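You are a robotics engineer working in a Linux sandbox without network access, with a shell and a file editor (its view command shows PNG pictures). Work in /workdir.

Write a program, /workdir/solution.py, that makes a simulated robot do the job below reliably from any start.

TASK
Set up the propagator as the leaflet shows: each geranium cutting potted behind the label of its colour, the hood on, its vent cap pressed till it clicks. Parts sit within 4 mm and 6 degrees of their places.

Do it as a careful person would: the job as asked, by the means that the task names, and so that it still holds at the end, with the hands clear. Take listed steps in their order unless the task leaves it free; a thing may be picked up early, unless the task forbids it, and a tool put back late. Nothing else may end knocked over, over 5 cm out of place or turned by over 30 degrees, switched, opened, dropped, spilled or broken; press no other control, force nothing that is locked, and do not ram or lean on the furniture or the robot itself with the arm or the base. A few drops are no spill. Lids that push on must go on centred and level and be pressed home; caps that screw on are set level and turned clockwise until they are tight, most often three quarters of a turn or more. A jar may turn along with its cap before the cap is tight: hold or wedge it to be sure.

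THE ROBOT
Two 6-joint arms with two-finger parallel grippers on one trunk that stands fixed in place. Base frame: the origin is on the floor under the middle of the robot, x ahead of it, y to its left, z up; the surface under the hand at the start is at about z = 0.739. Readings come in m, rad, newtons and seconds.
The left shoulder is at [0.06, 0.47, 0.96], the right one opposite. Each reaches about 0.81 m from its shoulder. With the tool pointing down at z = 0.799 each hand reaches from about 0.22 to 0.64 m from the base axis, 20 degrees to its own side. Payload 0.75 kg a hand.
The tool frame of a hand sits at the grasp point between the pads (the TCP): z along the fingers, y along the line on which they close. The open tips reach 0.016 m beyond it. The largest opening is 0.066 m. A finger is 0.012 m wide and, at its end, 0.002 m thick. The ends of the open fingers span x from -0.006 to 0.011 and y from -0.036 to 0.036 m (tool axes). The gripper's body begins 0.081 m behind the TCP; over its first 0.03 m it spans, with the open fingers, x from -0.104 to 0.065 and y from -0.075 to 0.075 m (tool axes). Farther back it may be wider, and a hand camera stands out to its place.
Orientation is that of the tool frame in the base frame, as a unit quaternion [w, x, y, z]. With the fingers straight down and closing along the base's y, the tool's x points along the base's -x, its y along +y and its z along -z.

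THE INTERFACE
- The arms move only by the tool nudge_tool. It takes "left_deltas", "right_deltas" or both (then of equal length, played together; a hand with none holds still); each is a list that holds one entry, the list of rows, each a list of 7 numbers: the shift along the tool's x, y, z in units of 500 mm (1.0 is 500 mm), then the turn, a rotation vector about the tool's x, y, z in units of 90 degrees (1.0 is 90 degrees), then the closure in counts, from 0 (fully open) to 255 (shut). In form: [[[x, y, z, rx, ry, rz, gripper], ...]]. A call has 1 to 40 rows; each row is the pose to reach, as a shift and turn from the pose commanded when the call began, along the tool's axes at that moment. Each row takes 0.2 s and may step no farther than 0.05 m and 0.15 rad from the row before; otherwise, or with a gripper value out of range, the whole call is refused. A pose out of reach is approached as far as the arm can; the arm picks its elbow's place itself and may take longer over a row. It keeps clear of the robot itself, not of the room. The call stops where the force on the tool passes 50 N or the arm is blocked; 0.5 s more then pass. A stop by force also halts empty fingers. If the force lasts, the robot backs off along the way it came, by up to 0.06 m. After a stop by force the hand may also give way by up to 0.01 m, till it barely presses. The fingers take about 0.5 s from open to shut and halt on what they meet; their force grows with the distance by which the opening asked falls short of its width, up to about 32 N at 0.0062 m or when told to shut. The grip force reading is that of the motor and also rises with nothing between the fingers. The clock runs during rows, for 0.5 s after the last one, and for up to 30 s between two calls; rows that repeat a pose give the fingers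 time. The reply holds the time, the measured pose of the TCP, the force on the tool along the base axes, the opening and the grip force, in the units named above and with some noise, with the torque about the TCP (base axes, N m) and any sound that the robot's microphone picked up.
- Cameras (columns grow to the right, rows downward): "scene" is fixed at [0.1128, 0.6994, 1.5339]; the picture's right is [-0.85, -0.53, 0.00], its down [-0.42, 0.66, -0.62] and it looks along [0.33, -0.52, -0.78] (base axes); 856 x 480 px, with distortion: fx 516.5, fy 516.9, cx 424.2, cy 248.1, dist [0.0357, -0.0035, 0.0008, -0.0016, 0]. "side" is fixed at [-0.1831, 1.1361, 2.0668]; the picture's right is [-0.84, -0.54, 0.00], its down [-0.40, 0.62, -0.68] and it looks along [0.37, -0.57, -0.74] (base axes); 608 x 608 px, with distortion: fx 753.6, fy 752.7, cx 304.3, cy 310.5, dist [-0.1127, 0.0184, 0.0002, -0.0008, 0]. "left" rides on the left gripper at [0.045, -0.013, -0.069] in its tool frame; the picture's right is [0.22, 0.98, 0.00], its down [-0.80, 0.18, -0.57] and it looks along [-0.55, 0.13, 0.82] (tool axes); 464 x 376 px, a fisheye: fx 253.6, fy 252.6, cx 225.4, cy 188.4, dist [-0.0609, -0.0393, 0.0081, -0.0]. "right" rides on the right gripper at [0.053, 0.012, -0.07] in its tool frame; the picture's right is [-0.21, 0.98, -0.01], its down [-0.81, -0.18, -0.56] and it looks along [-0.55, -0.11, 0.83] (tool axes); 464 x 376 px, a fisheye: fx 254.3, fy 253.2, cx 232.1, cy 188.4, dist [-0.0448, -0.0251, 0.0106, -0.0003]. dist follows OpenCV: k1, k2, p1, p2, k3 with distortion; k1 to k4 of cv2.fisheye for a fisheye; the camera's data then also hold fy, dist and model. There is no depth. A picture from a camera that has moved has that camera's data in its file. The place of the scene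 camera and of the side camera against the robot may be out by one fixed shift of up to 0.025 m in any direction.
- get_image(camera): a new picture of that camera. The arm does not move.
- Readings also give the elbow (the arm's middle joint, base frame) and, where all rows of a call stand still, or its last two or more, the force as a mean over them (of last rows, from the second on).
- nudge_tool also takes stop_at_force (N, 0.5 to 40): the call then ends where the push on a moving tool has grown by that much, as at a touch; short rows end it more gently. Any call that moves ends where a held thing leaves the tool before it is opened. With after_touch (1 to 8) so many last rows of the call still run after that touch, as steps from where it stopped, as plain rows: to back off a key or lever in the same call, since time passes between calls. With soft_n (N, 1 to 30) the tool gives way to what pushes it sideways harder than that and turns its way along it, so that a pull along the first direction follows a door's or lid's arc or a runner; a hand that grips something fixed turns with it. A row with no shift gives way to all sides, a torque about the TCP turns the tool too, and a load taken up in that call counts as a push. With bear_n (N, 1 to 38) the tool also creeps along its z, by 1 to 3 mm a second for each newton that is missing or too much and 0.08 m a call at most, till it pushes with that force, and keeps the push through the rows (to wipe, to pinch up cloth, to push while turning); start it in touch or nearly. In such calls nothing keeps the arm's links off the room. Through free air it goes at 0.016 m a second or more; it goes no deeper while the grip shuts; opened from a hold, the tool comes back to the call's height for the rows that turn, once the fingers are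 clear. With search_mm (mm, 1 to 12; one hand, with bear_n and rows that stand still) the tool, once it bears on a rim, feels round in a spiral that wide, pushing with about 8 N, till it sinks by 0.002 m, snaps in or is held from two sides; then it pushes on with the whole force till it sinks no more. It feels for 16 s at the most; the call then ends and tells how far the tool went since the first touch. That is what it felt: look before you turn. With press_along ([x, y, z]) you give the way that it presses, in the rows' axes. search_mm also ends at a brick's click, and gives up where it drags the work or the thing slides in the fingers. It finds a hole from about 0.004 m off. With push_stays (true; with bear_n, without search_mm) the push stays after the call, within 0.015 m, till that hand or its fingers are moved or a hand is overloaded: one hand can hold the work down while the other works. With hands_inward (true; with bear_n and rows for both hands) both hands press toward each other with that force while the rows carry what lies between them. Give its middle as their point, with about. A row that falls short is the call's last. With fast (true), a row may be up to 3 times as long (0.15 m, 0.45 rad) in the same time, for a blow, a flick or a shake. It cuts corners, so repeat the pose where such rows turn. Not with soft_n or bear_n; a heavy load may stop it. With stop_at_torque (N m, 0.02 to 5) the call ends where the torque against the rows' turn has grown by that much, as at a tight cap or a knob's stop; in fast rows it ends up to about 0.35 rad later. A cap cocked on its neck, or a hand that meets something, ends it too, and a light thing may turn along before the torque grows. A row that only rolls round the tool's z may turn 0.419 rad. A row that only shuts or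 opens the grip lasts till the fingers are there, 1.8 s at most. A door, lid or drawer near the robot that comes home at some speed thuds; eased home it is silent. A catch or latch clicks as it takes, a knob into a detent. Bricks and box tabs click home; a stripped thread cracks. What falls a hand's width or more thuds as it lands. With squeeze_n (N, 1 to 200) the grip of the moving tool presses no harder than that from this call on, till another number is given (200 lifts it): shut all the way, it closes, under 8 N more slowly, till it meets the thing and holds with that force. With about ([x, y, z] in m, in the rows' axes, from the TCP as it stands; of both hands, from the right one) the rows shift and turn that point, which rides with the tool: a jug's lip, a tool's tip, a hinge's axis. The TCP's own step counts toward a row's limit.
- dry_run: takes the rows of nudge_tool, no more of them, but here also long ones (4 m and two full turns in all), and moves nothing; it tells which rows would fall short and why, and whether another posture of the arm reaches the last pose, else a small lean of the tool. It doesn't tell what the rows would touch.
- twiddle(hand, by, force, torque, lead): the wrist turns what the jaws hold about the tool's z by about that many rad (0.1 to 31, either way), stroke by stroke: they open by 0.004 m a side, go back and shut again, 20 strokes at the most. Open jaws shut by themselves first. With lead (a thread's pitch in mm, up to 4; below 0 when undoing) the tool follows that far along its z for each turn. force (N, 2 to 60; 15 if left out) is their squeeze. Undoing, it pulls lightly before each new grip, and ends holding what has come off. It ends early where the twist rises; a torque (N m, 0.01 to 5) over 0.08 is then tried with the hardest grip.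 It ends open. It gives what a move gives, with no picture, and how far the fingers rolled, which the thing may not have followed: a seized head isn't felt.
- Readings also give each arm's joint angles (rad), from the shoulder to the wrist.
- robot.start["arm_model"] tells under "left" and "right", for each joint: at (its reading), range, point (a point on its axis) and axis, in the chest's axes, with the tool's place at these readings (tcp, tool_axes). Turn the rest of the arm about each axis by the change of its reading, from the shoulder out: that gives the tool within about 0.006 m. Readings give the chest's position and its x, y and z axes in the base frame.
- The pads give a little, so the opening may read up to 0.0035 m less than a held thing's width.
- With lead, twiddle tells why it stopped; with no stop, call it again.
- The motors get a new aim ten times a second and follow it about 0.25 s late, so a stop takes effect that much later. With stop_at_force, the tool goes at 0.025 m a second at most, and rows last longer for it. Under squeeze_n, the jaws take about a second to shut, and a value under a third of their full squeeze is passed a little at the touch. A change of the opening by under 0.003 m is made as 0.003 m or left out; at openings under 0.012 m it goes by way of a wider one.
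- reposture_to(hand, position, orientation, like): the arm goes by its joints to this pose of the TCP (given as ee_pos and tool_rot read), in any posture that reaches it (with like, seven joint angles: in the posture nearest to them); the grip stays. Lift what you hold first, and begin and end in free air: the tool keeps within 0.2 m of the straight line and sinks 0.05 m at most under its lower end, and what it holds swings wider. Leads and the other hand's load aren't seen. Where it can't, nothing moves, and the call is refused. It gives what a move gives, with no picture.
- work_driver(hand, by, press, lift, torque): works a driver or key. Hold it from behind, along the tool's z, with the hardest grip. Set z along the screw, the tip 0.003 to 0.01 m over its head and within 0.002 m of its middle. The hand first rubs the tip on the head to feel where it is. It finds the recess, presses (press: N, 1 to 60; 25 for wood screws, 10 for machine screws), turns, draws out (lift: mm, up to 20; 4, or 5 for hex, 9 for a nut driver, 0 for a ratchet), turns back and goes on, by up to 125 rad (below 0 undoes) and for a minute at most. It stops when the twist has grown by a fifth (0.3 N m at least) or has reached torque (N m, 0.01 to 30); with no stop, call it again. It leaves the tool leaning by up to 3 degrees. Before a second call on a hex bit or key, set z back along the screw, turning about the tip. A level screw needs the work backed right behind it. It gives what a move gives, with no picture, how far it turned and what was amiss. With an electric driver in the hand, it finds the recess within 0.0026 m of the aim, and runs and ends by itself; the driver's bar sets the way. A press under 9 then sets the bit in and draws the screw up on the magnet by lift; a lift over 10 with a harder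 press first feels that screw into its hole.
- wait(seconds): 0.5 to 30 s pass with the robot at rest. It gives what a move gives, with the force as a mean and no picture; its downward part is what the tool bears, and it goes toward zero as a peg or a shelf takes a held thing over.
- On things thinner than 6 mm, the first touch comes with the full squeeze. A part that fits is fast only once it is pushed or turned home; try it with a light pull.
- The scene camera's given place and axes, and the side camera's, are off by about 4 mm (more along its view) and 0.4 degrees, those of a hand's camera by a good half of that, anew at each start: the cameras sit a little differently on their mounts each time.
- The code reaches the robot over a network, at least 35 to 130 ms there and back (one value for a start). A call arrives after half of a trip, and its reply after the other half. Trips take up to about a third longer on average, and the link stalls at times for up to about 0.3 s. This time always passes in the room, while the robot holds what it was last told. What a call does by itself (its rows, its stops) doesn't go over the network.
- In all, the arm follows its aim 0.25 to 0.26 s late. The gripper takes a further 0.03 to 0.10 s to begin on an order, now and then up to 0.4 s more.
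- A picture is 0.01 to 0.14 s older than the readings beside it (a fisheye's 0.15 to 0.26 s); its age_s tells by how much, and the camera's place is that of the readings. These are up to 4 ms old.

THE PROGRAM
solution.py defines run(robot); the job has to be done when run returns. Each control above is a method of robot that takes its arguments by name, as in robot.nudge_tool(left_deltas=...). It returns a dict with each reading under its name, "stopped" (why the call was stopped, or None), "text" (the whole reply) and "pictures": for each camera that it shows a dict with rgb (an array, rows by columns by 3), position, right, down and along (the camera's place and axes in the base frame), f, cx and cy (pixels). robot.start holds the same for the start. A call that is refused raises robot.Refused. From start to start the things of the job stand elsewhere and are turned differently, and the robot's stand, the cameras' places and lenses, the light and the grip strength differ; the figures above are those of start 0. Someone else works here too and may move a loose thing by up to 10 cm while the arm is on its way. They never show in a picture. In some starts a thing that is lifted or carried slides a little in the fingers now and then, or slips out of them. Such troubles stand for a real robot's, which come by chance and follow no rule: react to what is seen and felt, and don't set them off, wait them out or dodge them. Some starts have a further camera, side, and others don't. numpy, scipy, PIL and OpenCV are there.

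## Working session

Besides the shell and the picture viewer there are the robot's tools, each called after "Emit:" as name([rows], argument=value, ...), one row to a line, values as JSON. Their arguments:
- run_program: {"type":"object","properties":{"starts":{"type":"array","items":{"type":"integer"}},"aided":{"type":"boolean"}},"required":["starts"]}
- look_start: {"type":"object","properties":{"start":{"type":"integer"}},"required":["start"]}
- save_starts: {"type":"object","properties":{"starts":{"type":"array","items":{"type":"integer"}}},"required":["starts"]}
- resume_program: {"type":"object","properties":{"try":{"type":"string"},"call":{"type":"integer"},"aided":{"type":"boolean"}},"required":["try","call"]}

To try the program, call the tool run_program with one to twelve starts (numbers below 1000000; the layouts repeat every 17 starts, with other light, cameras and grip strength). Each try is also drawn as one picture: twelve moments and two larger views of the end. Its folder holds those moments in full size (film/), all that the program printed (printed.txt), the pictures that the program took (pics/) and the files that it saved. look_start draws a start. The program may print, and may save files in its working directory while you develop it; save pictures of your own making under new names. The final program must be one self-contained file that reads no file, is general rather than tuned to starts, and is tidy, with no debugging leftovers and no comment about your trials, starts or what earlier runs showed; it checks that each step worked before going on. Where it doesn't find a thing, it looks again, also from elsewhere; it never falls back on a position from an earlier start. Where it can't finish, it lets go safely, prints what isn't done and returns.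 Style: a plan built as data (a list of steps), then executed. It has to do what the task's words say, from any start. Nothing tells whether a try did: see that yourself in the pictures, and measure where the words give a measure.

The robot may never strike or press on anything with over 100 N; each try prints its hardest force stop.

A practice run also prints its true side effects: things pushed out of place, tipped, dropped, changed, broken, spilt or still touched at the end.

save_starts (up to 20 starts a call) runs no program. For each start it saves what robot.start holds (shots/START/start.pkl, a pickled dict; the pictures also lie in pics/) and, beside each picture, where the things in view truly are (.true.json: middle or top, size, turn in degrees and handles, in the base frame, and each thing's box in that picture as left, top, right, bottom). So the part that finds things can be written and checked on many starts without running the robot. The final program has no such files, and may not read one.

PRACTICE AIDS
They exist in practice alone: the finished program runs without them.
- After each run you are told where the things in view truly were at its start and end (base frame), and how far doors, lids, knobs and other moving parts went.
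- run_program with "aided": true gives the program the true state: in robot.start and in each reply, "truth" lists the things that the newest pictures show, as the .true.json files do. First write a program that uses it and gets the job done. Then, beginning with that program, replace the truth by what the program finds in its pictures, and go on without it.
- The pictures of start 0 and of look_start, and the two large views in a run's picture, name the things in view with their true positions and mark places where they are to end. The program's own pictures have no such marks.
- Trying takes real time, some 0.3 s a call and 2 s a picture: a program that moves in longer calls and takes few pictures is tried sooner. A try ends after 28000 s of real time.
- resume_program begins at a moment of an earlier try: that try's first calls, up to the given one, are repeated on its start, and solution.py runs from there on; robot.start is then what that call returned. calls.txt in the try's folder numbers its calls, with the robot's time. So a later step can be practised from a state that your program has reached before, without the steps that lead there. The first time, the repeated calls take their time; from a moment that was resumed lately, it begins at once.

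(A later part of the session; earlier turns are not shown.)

View /workdir/v/m0.png

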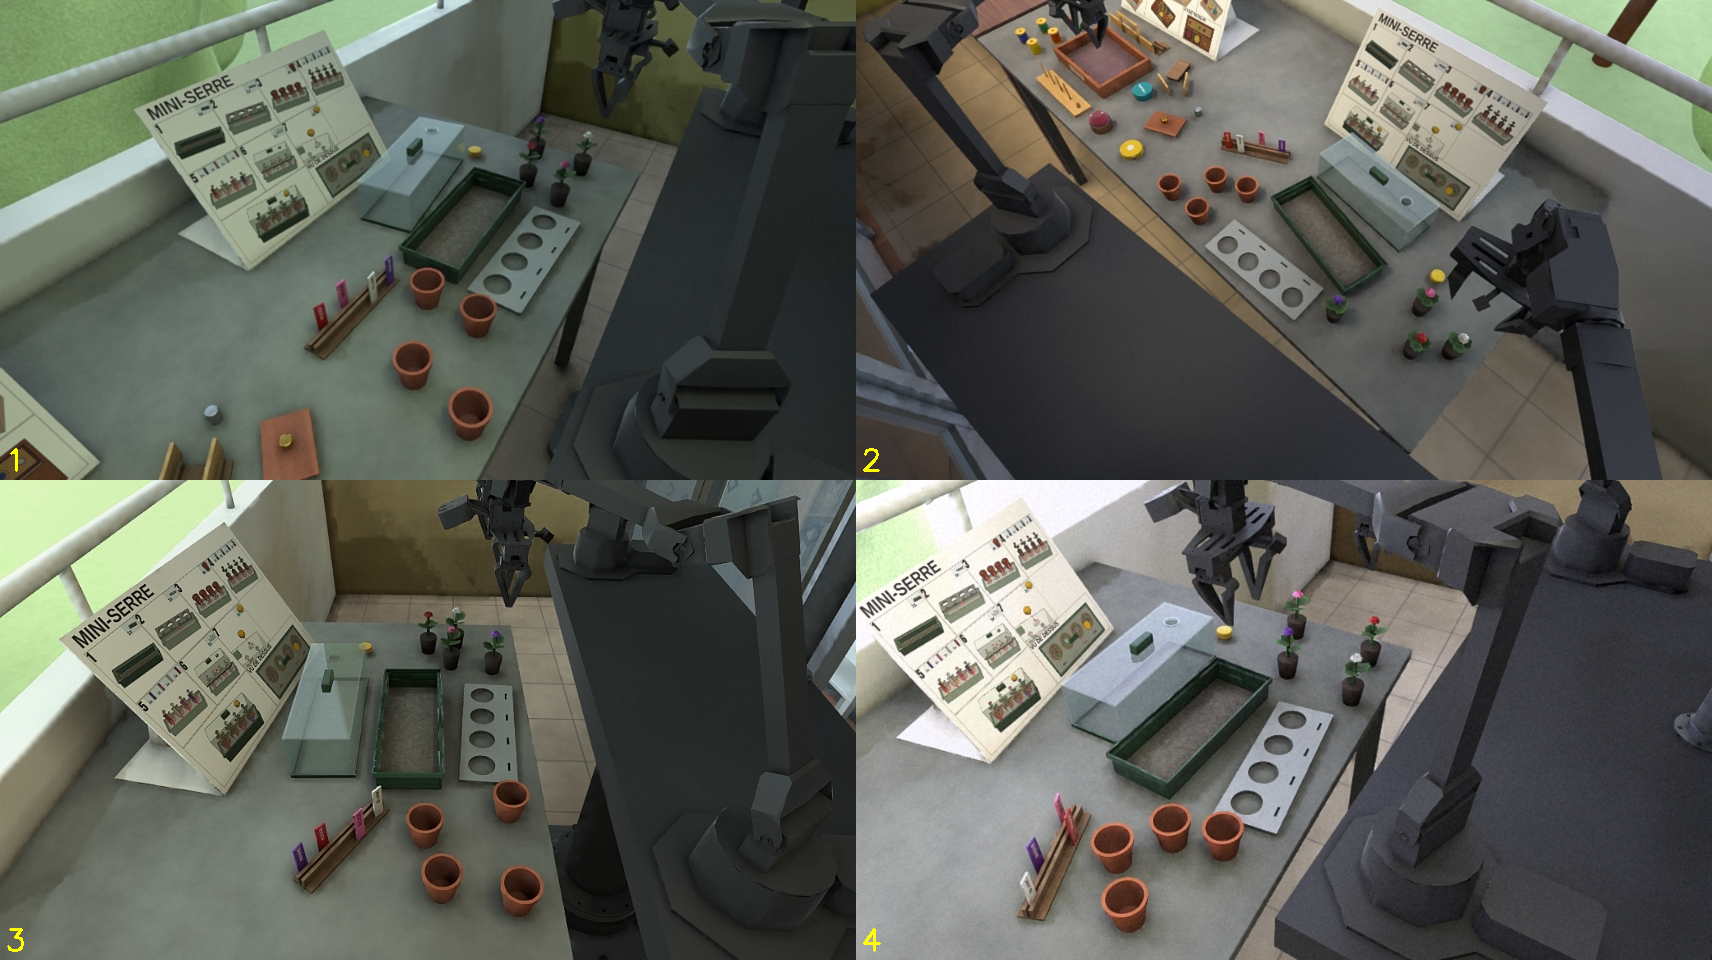

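View /workdir/v/m1.png

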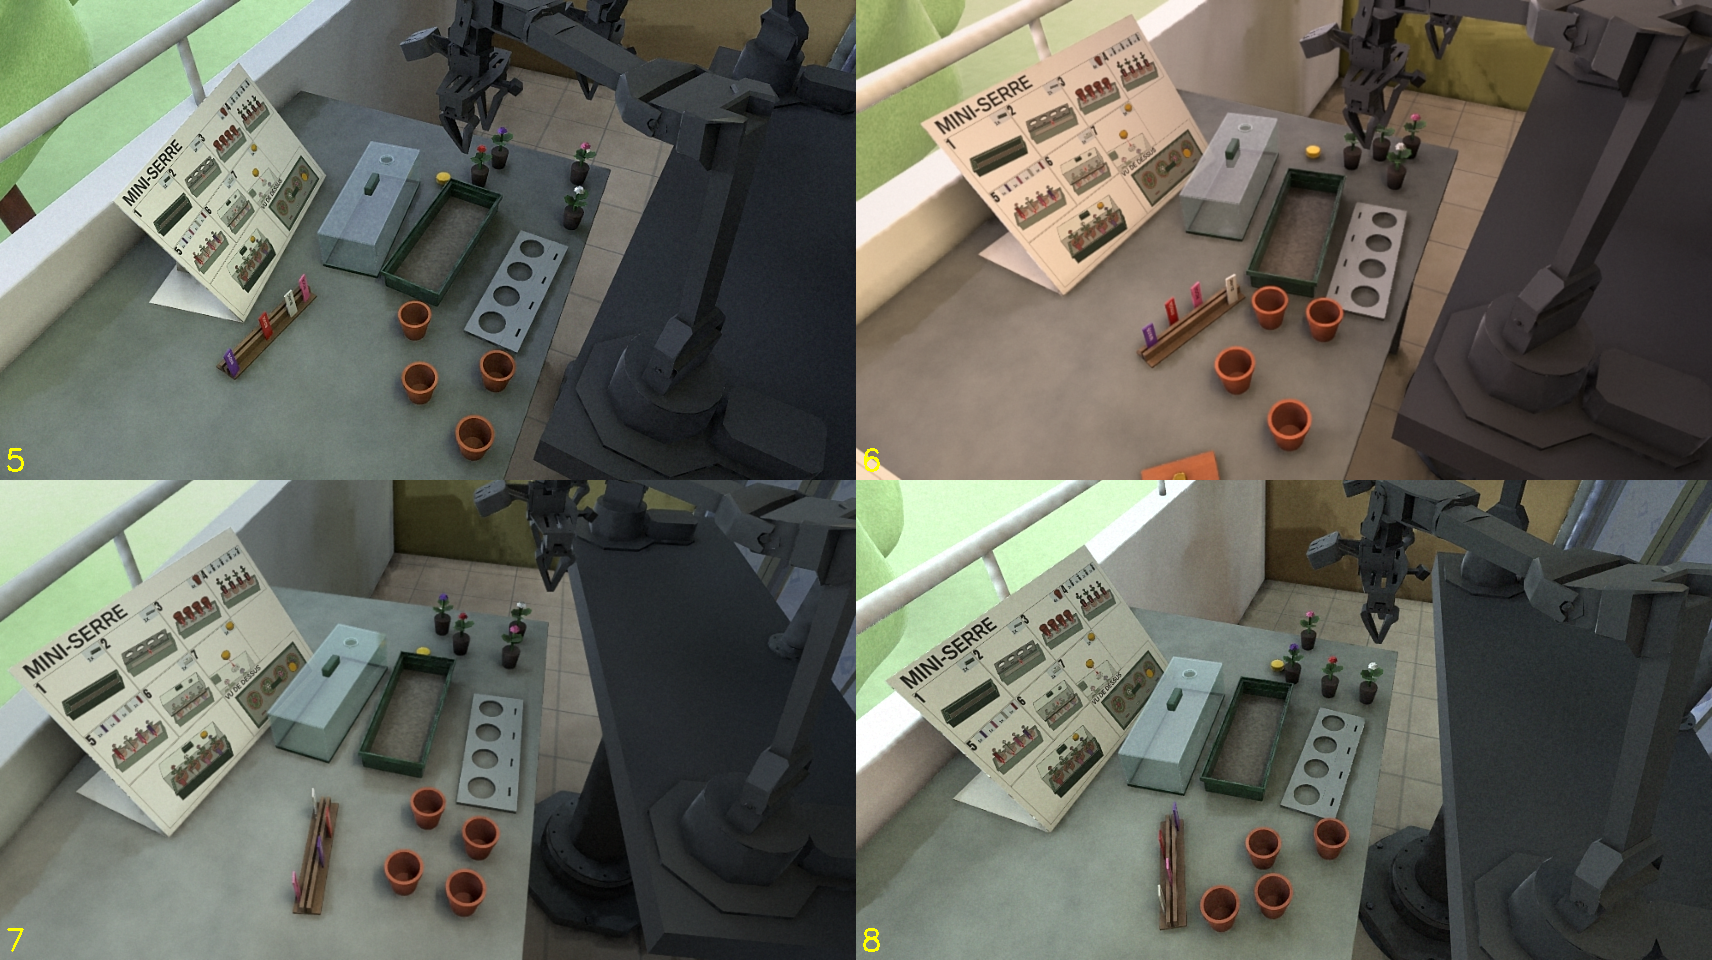

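View /workdir/v/m2.png

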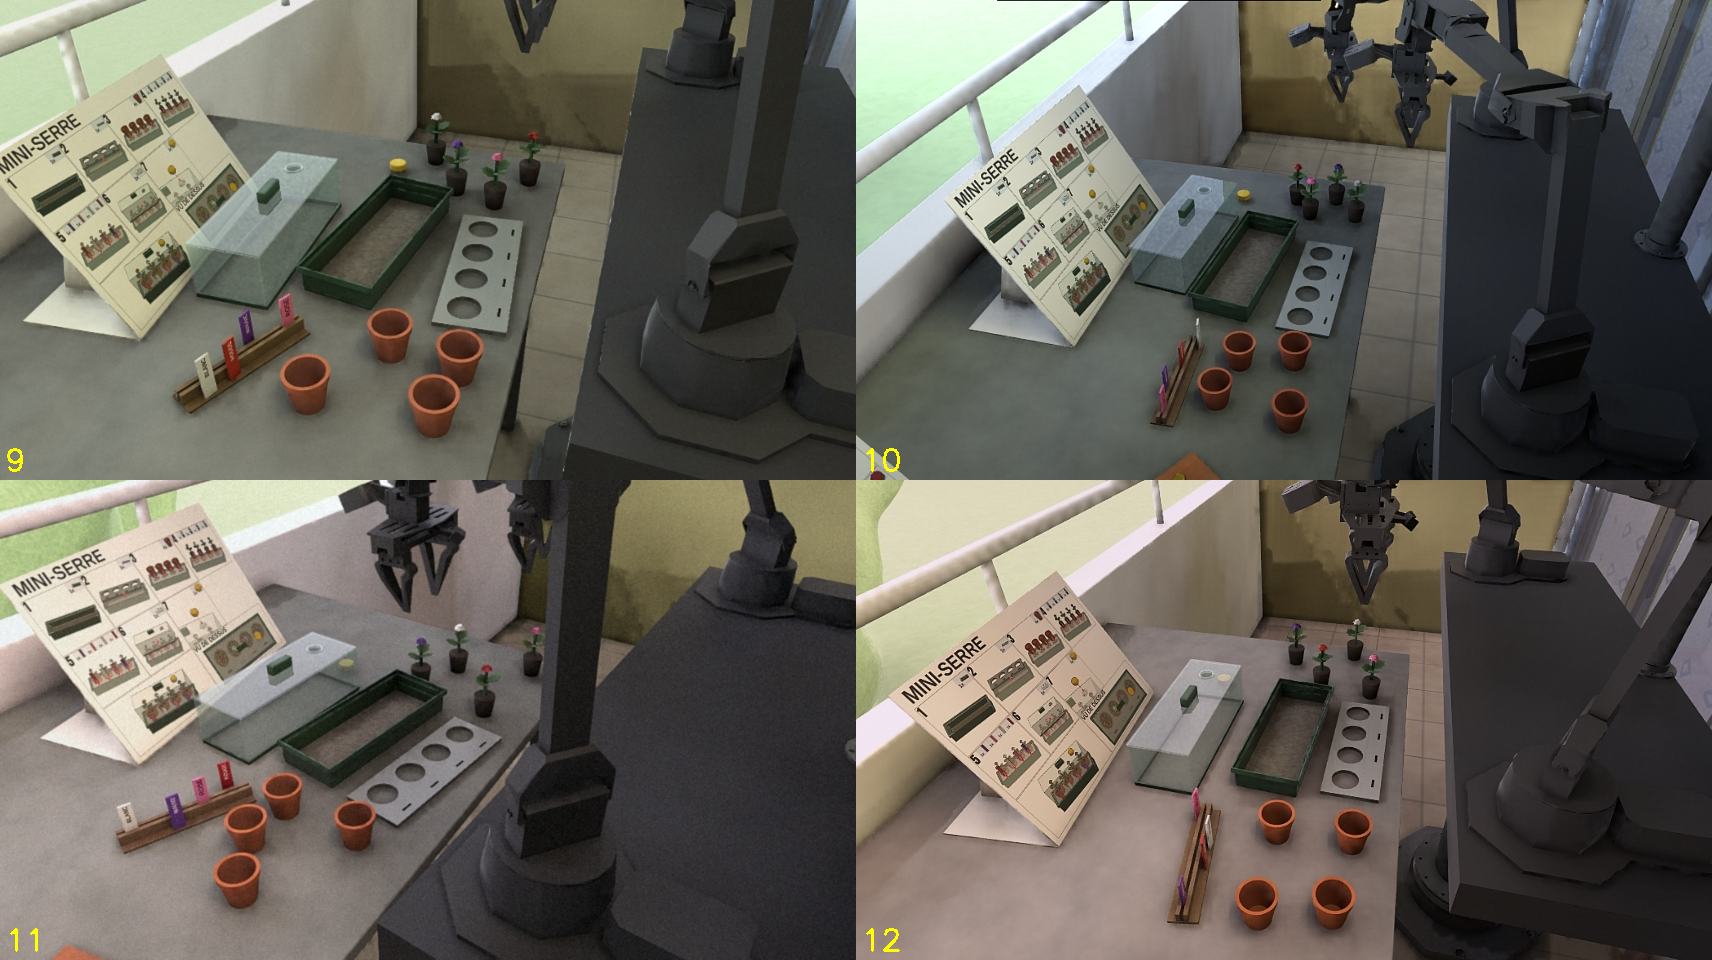

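View /workdir/v/m3.png

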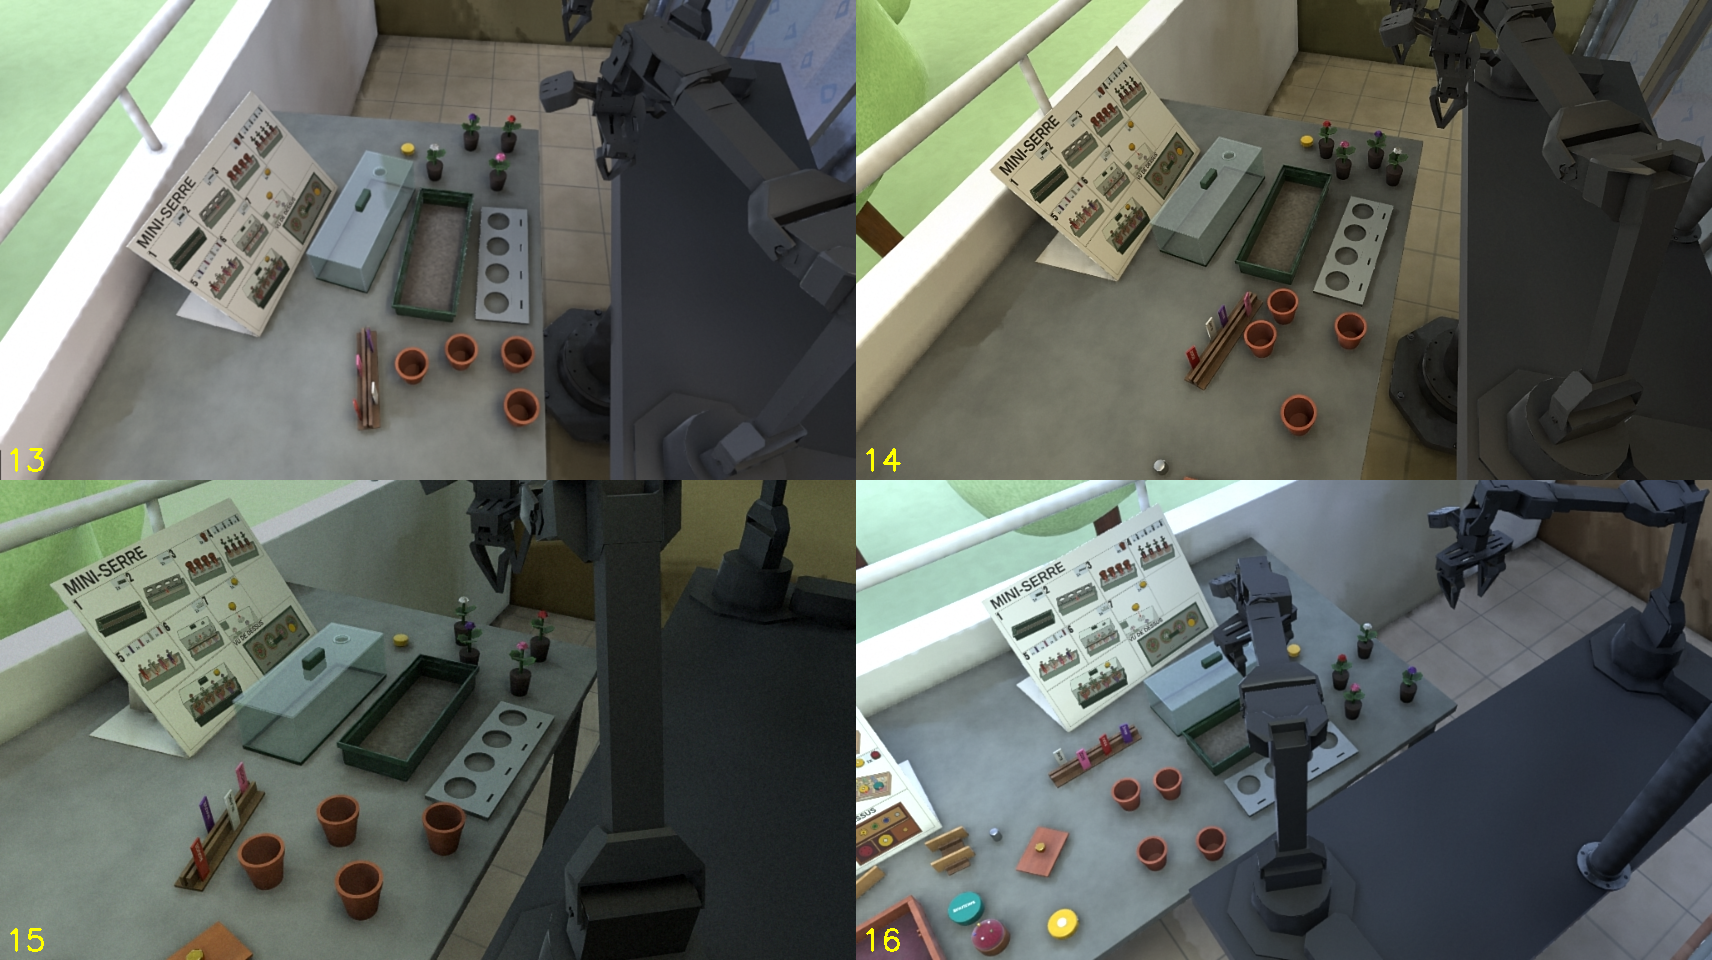

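```bash
cd /workdir; python3 - <<'E'
import cv2, numpy as np, json
ims=[cv2.imread(f'shots/{i}/pics/000_scene.png') for i in range(17)]
c={1:(232,185),2:(505,85),3:(180,225),4:(105,200),5:(208,255),6:(182,205),7:(138,265),8:(145,265),9:(103,245),10:(185,265),11:(112,190),12:(162,282),13:(213,265),14:(222,215),15:(163,188),16:(203,185)}
g=[]
for i in range(1,17):
    x,y=c[i]
    im=cv2.resize(ims[i][y-35:y+35,x-40:x+40],None,fx=5,fy=5,interpolation=cv2.INTER_CUBIC)
    cv2.putText(im,str(i),(5,30),0,1,(0,0,255),2); g.append(im)
cv2.imwrite('v/a.png',np.vstack([np.hstack(g[4*k:4*k+4]) for k in range(4)]))
g=[]
for i in range(1,17):
    T=[t['box'] for t in json.load(open(f'shots/{i}/pics/000_scene.true.json'))['things'] if 'label' in t['name']]
    T=np.array(T); x=int(T[:,[0,2]].mean()); y=min(int(T[:,[1,3]].mean())+10,410)
    im=cv2.resize(ims[i][y-70:y+70,x-75:x+75],None,fx=3,fy=3,interpolation=cv2.INTER_CUBIC)
    cv2.putText(im,str(i),(5,30),0,1,(0,0,255),2); g.append(im)
cv2.imwrite('v/b.png',np.vstack([np.hstack(g[4*k:4*k+4]) for k in range(4)]))
E
```

```text
(no output)
```

View /workdir/v/a.png

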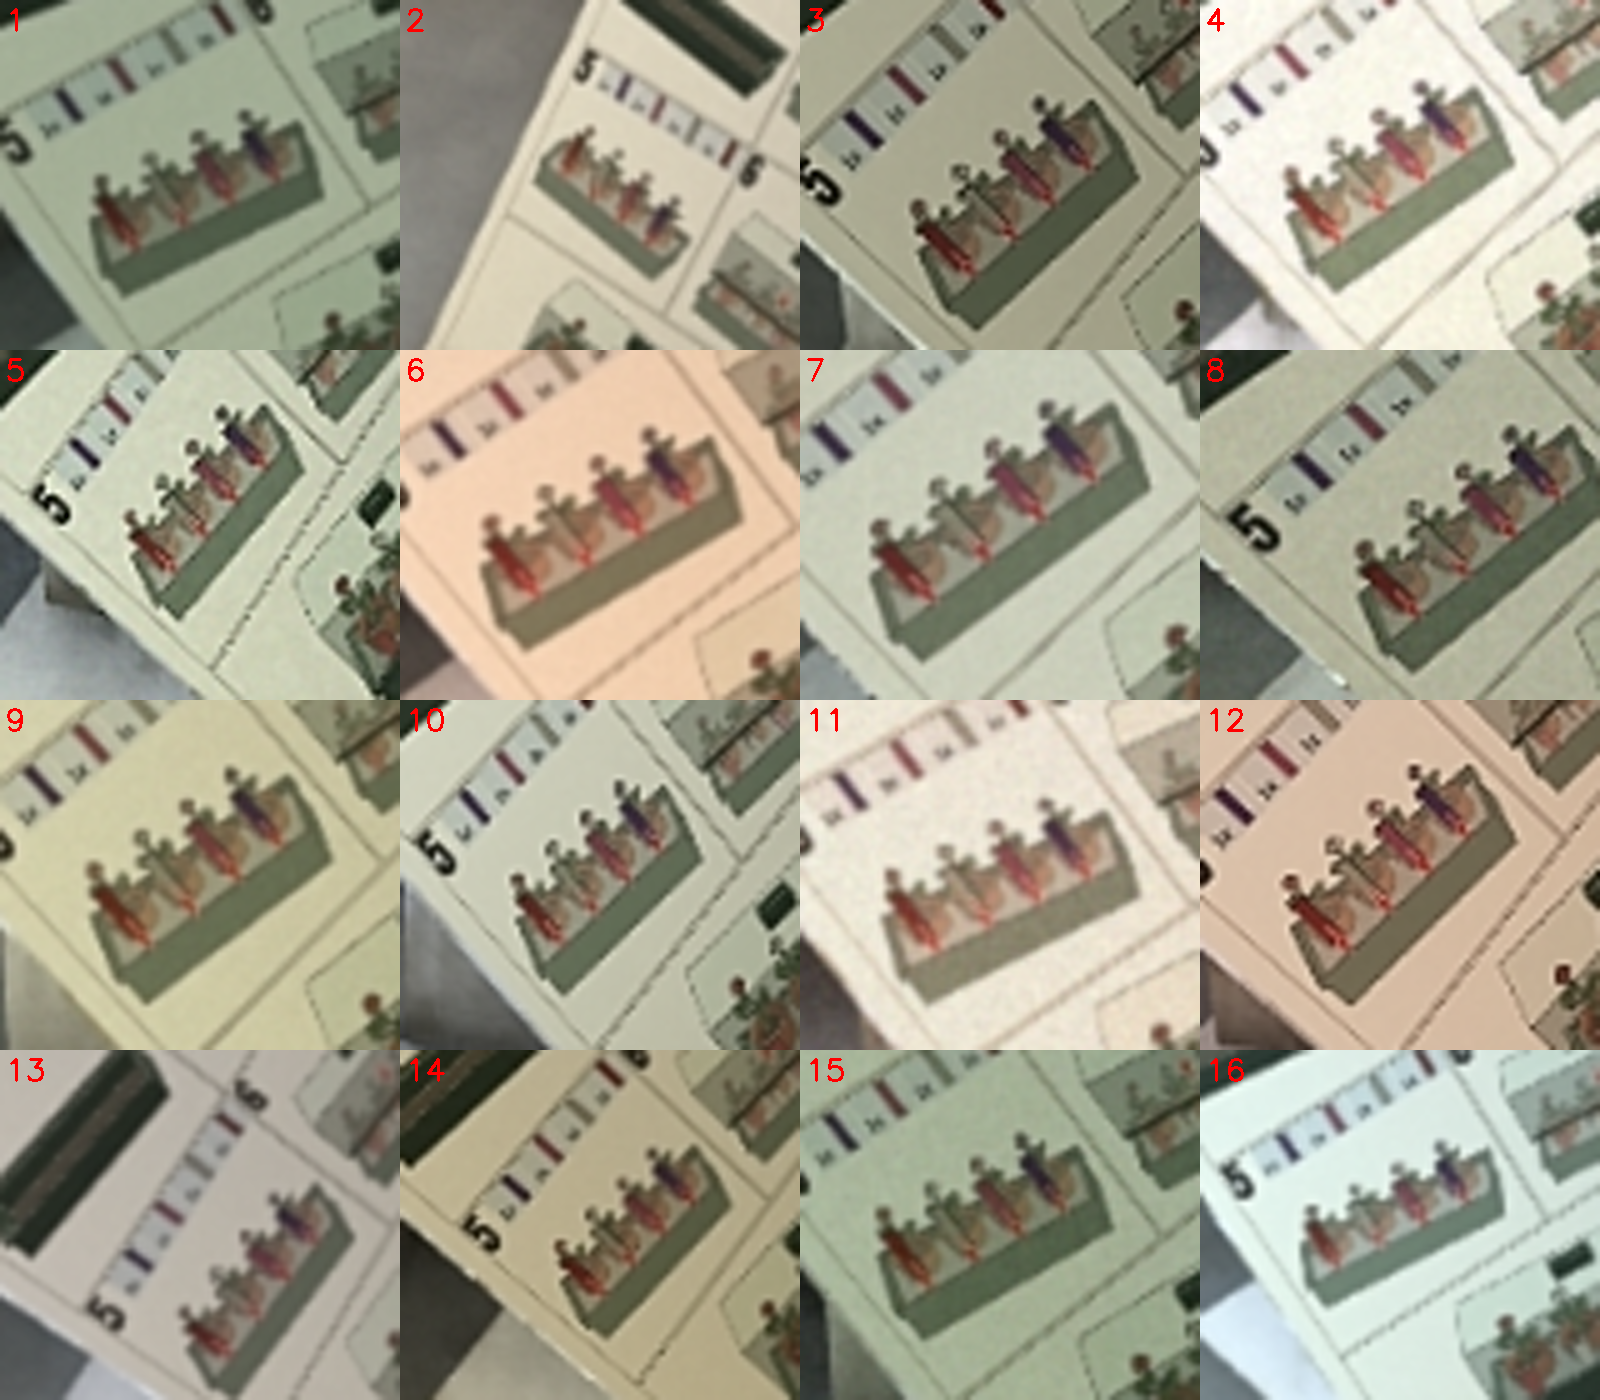

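View /workdir/v/b.png

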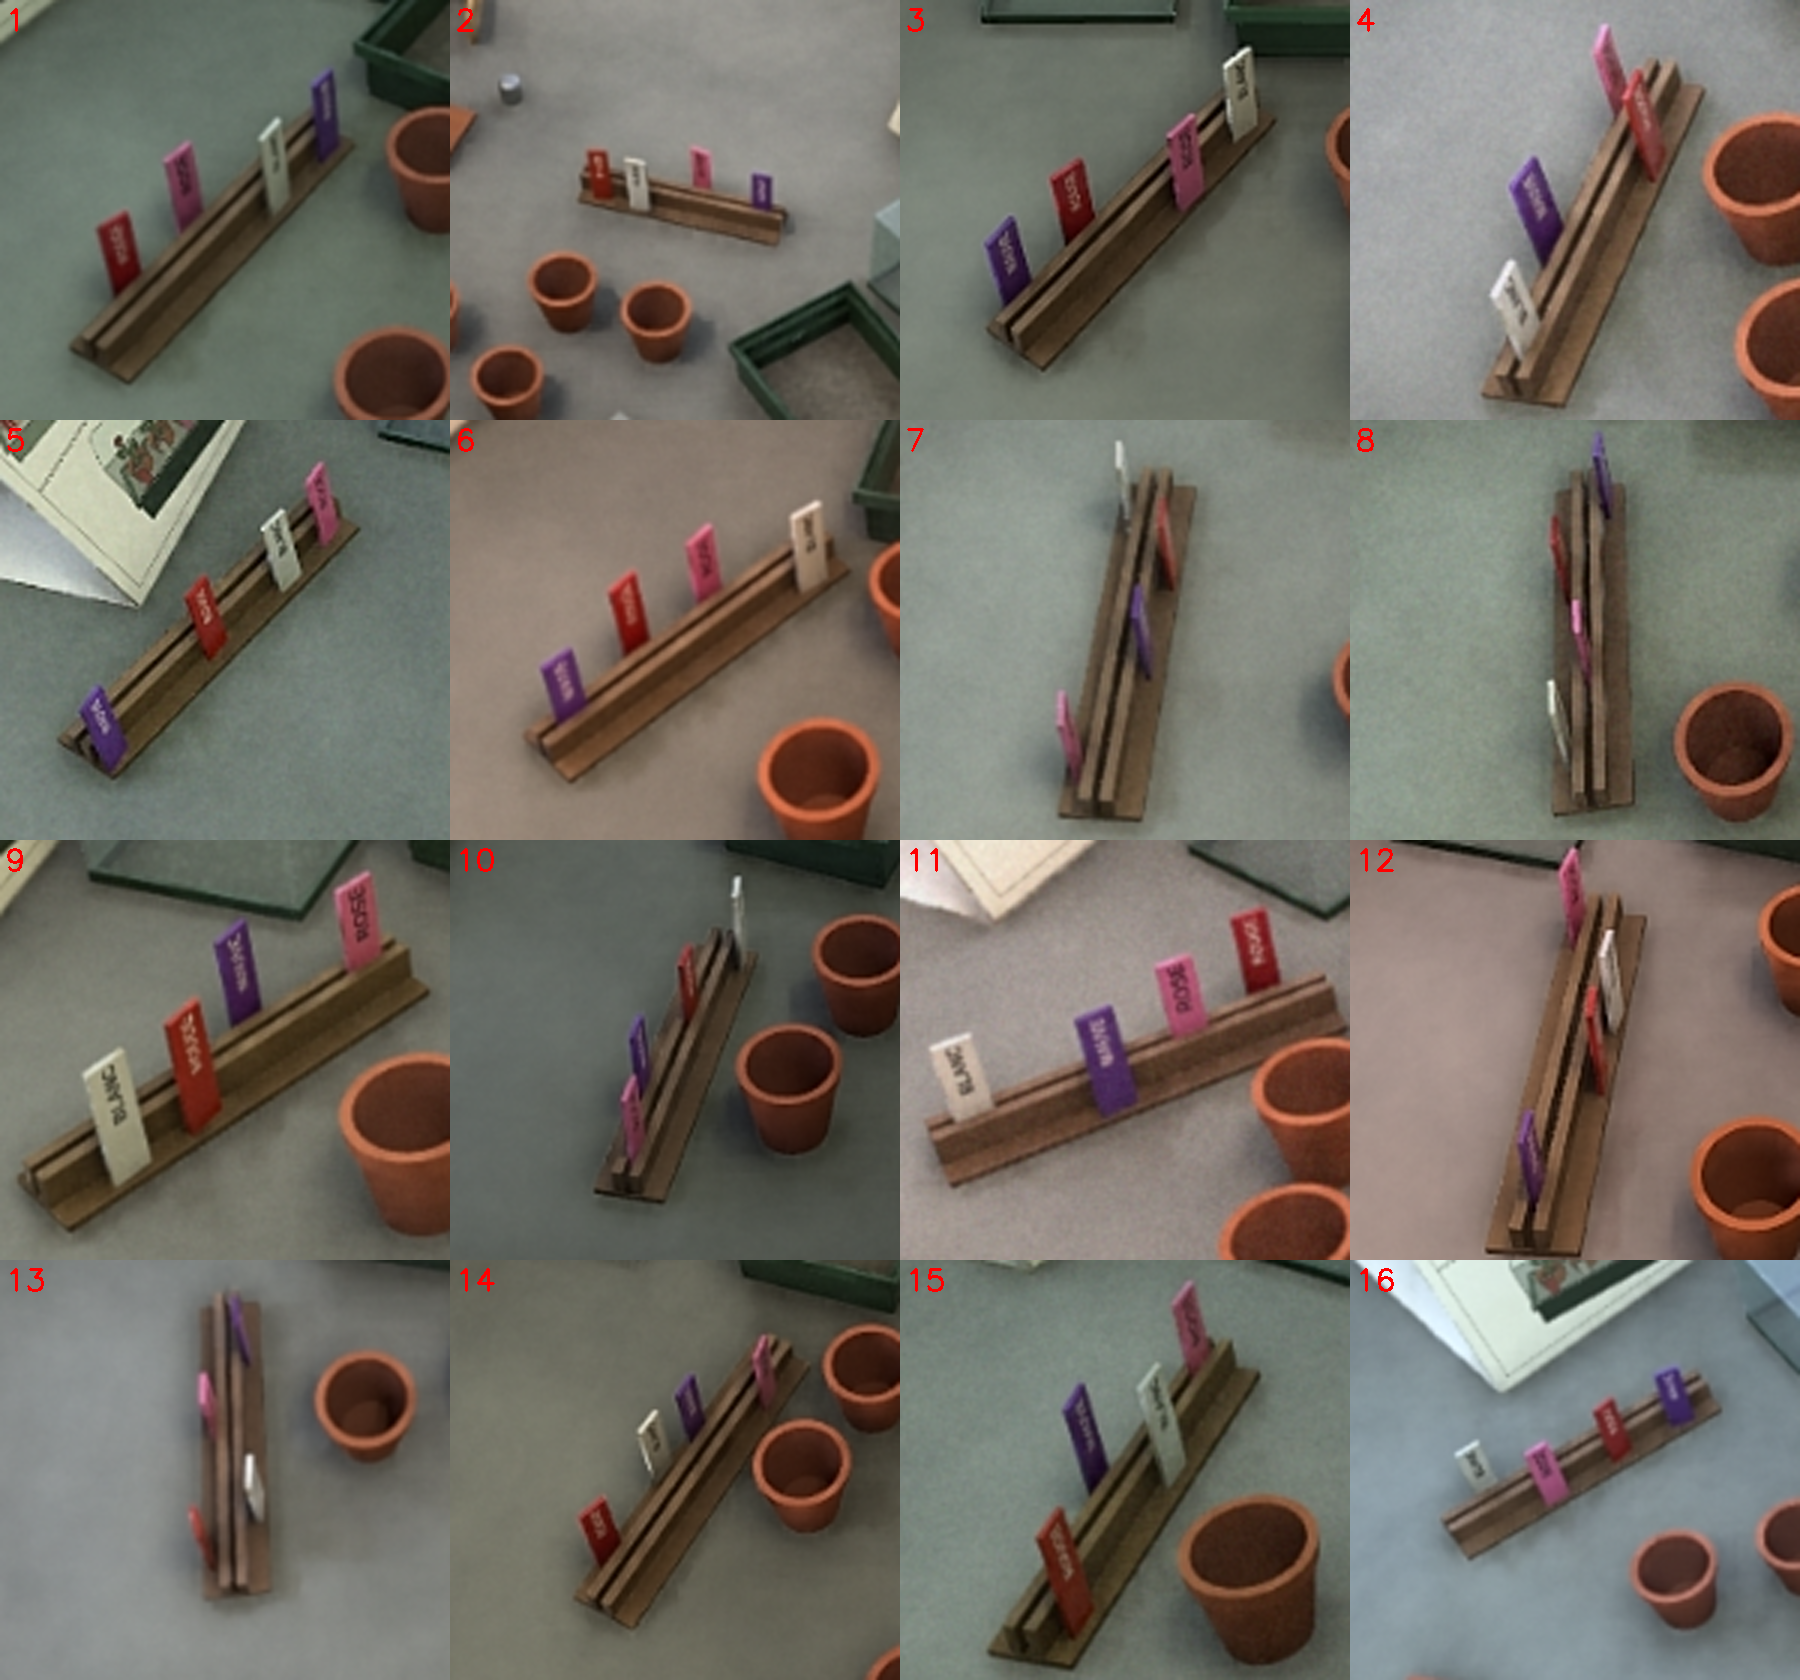

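```bash
cd /workdir
cat > devlib.py <<'E'
import numpy as np, pickle, time
from scipy.spatial.transform import Rotation as Rot
def q2R(q): return Rot.from_quat([q[1],q[2],q[3],q[0]]).as_matrix()
DOWN=np.diag([-1.,1,-1])
def down(yaw=0,pitch=0,roll=0):
    return Rot.from_euler('z',yaw,degrees=True).as_matrix()@DOWN@Rot.from_euler('yx',[pitch,roll],degrees=True).as_matrix()
class Dev:
    def __init__(s,robot):
        s.r=robot; s.last=robot.start; s.log=[('start',None,robot.start)]
        s.cmd={h:(np.array(s.last[h+'_ee_pos']),q2R(s.last[h+'_tool_rot'])) for h in('left','right')}
        s.grip={'left':0,'right':0}
    def rec(s,kind,info,r):
        s.last=r; s.log.append((kind,info,r)); return r
    def move(s,h,p,R=None,grip=None,step=0.03,hold=0,quiet=False,**kw):
        p0,R0=s.cmd[h]; p=np.array(p,float); R=R0 if R is None else R
        if grip is not None: s.grip[h]=grip
        d=R0.T@(p-p0); w=Rot.from_matrix(R0.T@R).as_rotvec()
        n=int(max(1,np.ceil(np.linalg.norm(d)/step),np.ceil(np.linalg.norm(w)/0.13)))
        n=min(n,40-hold)
        rows=[[*(d*k/n/0.5),*(w*k/n/(np.pi/2)),s.grip[h]] for k in range(1,n+1)]
        rows+= [rows[-1]]*hold
        t=time.time()
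        r=s.r.nudge_tool(**{h+'_deltas':[[[float(x) for x in row] for row in rows]]},**kw)
        s.cmd[h]=(p,R)
        s.rec('move',(h,p,R,s.grip[h],kw),r)
        e=Rot.from_matrix(q2R(r[h+'_tool_rot'])@R.T).as_rotvec()
        if not quiet: print(len(s.log)-1,h,'cmd',p.round(4),'err',((np.array(r[h+'_ee_pos'])-p)*1000).round(1),np.degrees(e).round(1),'F',r[h+'_ft_force'],'gap',r[h+'_finger_gap'],r[h+'_finger_force'],'t',r['t'],r['stopped'] or '',list(r.get('pictures') or []),'%.1f'%(time.time()-t))
        return r
    def pic(s,c):
        return s.rec('pic',c,s.r.get_image(camera=c))
    def save(s): pickle.dump(s.log,open('log.pkl','wb'))
E
cat > ex1.py <<'E'
def run(robot):
    d=Dev(robot)
    try:
        r=d.move('left',[0.33,0.17,0.95],down(0)); print(r['text']); print(r.keys())
        t=time.time(); r=d.pic('left'); print(time.time()-t, r['text']); print(r.keys())
        for p,R in [([0.33,0.17,0.85],down(0)),([0.385,0.17,0.80],down(0)),([0.385,0.24,0.78],down(0)),([0.40,0.17,0.90],down(0,20)),([0.45,0.17,0.95],down(0,30)),([0.50,0.18,0.86],down(0)),([0.52,0.18,0.86],down(-45)),
                    ([0.52,0.10,0.83],down(-90)),([0.52,0.25,0.88],down(-90)),([0.45,0.33,0.92],down(-90)),([0.45,0.37,0.84],down(0)),([0.35,0.42,0.90],down(0)),([0.56,0.48,0.86],down(0)),([0.60,0.60,0.86],down(-90)),([0.45,0.33,0.98],down(-60)),([0.66,0.10,0.92],down(-90)),([0.62,0.10,0.92],down(0)),([0.5,0.25,1.0],down(0,-30)),([0.35,0.5,1.0],down(0))]:
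            d.move('left',p,R); d.pic('left')
        d.pic('scene')
        for p,R in [([0.38,-0.08,0.92],down(0)),([0.44,-0.14,0.88],down(0)),([0.58,-0.155,0.88],down(0)),([0.6,-0.155,0.79],down(0)),([0.6,-0.155,0.92],down(45)),([0.66,0.0,0.90],down(90)),([0.5,0.02,0.92],down(90)),([0.52,0.15,0.86],down(90)),([0.42,0.1,0.90],down(45)),([0.4,-0.2,1.0],down(0))]:
            d.move('right',p,R); d.pic('right')
        p=np.array([0.45,0.2,0.88])
        d.move('left',p,down(0))
        for ax in range(3):
            for k in [1,2,3,4,5,4,3,2,1,0]:
                q=p.copy(); q[ax]+=k*0.001; d.move('left',q)
        for g in (64,128,192,255):
            d.move('left',p,grip=g,hold=2); d.pic('left')
        d.pic('scene')
    finally: d.save()
E
cat devlib.py ex1.py > solution.py
```

```text
(no output)
```

Emit:
run_program(starts=[0], aided=true)

```text
start 0: the program ran to its end; ended at 87 s after 101 calls; force stops 0; side effects: none; picture: runs/002_start0/film.png
truly, at the start (base frame, m): propagator base middle [0.521, 0.179, 0.761], turned -89.0 degrees; pot grid middle [0.385, 0.17, 0.743], turned -91.0 degrees; clay pot middle [0.334, 0.381, 0.764], turned -134.0 degrees; red geranium cutting middle [0.476, -0.03, 0.787], turned -19.0 degrees; red plant label middle [0.62, 0.561, 0.774], turned 104.0 degrees; clay pot middle [0.301, 0.502, 0.764], turned 80.0 degrees; white geranium cutting middle [0.393, -0.042, 0.787], turned -107.0 degrees; white plant label middle [0.614, 0.422, 0.774], turned 94.0 degrees; clay pot middle [0.456, 0.371, 0.764], turned -86.0 degrees; pink geranium cutting middle [0.405, -0.129, 0.787], turned -169.0 degrees; pink plant label middle [0.594, 0.471, 0.774], turned 94.0 degrees; clay pot middle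 [0.46, 0.485, 0.764], turned 160.0 degrees; purple geranium cutting middle [0.467, -0.141, 0.787], turned -83.0 degrees; purple plant label middle [0.592, 0.518, 0.774], turned 99.0 degrees; clear hood middle [0.677, 0.097, 0.794], turned -92.0 degrees; vent cap middle [0.609, -0.155, 0.748], turned -110.0 degrees
truly, at the end (base frame, m): propagator base middle [0.521, 0.179, 0.761], turned -89.0 degrees; pot grid middle [0.385, 0.17, 0.743], turned -91.0 degrees; clay pot middle [0.334, 0.381, 0.764], turned -134.0 degrees; red geranium cutting middle [0.476, -0.03, 0.787], turned -19.0 degrees; red plant label middle [0.62, 0.561, 0.774], turned 104.0 degrees; clay pot middle [0.301, 0.502, 0.764], turned 80.0 degrees; white geranium cutting middle [0.393, -0.042, 0.787], turned -107.0 degrees; white plant label middle [0.614, 0.422, 0.774], turned 94.0 degrees; clay pot middle [0.456, 0.371, 0.764], turned -86.0 degrees; pink geranium cutting middle [0.405, -0.129, 0.787], turned -169.0 degrees; pink plant label middle [0.594, 0.471, 0.774], turned 94.0 degrees; clay pot middle [0.46, 0.485, 0.764], turned 160.0 degrees; purple geranium cutting middle [0.467, -0.141, 0.787], turned -83.0 degrees; purple plant label middle [0.592, 0.518, 0.774], turned 99.0 degrees; clear hood middle [0.677, 0.097, 0.794], turned -92.0 degrees; vent cap middle [0.609, -0.155, 0.748], turned -110.0 degrees
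.9  [] 0.4
77 left cmd [0.45  0.205 0.88 ] err [-109.2   48.6   23.8] [-0.1  0.6 13. ] F [4.4, -4.0, 0.7] gap 0.0661 0.1 t 69.7  [] 0.4
78 left cmd [0.45  0.204 0.88 ] err [-109.1   49.6   23.8] [-0.1  0.6 13. ] F [4.8, -3.4, 0.8] gap 0.0661 0.0 t 70.5  [] 0.4
79 left cmd [0.45  0.203 0.88 ] err [-109.1   50.6   23.8] [-0.1  0.6 13. ] F [2.0, -1.9, -0.1] gap 0.0661 0.1 t 71.2  [] 0.4
80 left cmd [0.45  0.202 0.88 ] err [-109.1   51.6   23.8] [-0.1  0.6 13. ] F [1.5, -0.8, -1.1] gap 0.0661 0.0 t 72.0  [] 0.7
81 left cmd [0.45  0.201 0.88 ] err [-109.2   52.4   23.7] [-0.1  0.6 13. ] F [-0.8, 0.8, -1.3] gap 0.0661 0.0 t 72.8  [] 0.4
82 left cmd [0.45 0.2  0.88] err [-109.8   52.9   23.6] [-0.1  0.6 13. ] F [-3.7, 1.8, -1.8] gap 0.0661 0.0 t 73.6  [] 0.4
83 left cmd [0.45  0.2   0.881] err [-110.    52.7   22.6] [-0.1  0.6 13. ] F [-2.0, 1.9, -1.3] gap 0.0661 0.0 t 74.3  [] 0.4
84 left cmd [0.45  0.2   0.882] err [-109.8   52.5   21.9] [-0.1  0.6 13. ] F [-3.2, 1.0, -2.9] gap 0.0661 0.1 t 75.1  [] 0.3
85 left cmd [0.45  0.2   0.883] err [-109.3   52.3   22. ] [ 0.   0.6 13. ] F [-3.5, 2.2, -4.4] gap 0.0661 0.1 t 75.9  [] 0.4
86 left cmd [0.45  0.2   0.884] err [-109.4   52.4   21.3] [ 0.   0.7 13. ] F [-2.0, 2.6, -3.0] gap 0.0661 0.1 t 76.7  [] 0.4
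87 left cmd [0.45  0.2   0.885] err [-109.8   52.4   20.6] [ 0.1  0.8 13. ] F [-2.4, 2.1, -4.8] gap 0.0661 0.0 t 77.4  [] 0.7
88 left cmd [0.45  0.2   0.884] err [-109.8   52.4   21.6] [ 0.1  0.8 13. ] F [-1.5, 0.4, -2.8] gap 0.0661 0.1 t 78.2  [] 0.4
89 left cmd [0.45  0.2   0.883] err [-109.8   52.4   22.6] [ 0.1  0.8 13. ] F [-0.4, 0.3, -1.2] gap 0.0661 0.1 t 79.0  [] 0.4
90 left cmd [0.45  0.2   0.882] err [-109.8   52.4   23.6] [ 0.1  0.8 13. ] F [0.0, 0.5, -0.1] gap 0.0661 0.1 t 79.7  [] 0.4
91 left cmd [0.45  0.2   0.881] err [-109.3   52.1   24.6] [ 0.   0.7 13. ] F [0.9, -0.4, 0.8] gap 0.0661 0.1 t 80.5  [] 0.4
92 left cmd [0.45 0.2  0.88] err [-108.5   52.1   25.8] [-0.1  0.5 13. ] F [1.8, -2.0, 1.4] gap 0.0661 0.0 t 81.3  [] 0.4
93 left cmd [0.45 0.2  0.88] err [-108.2   51.5   25.7] [-0.2  0.3 13. ] F [2.7, -1.0, 1.5] gap 0.049 0.0 t 82.7  [] 0.6
95 left cmd [0.45 0.2  0.88] err [-108.4   51.2   25.7] [-0.2  0.3 13. ] F [0.3, 0.6, 0.4] gap 0.033 0.1 t 84.1  [] 0.7
97 left cmd [0.45 0.2  0.88] err [-108.4   51.3   25.7] [-0.1  0.5 13. ] F [-0.7, 1.5, -0.3] gap 0.016 0.1 t 85.5  [] 0.6
99 left cmd [0.45 0.2  0.88] err [-108.3   51.4   25.7] [-0.1  0.5 13. ] F [-0.6, 1.6, -1.3] gap 0.0 25.1 t 87.0  [] 0.6
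```

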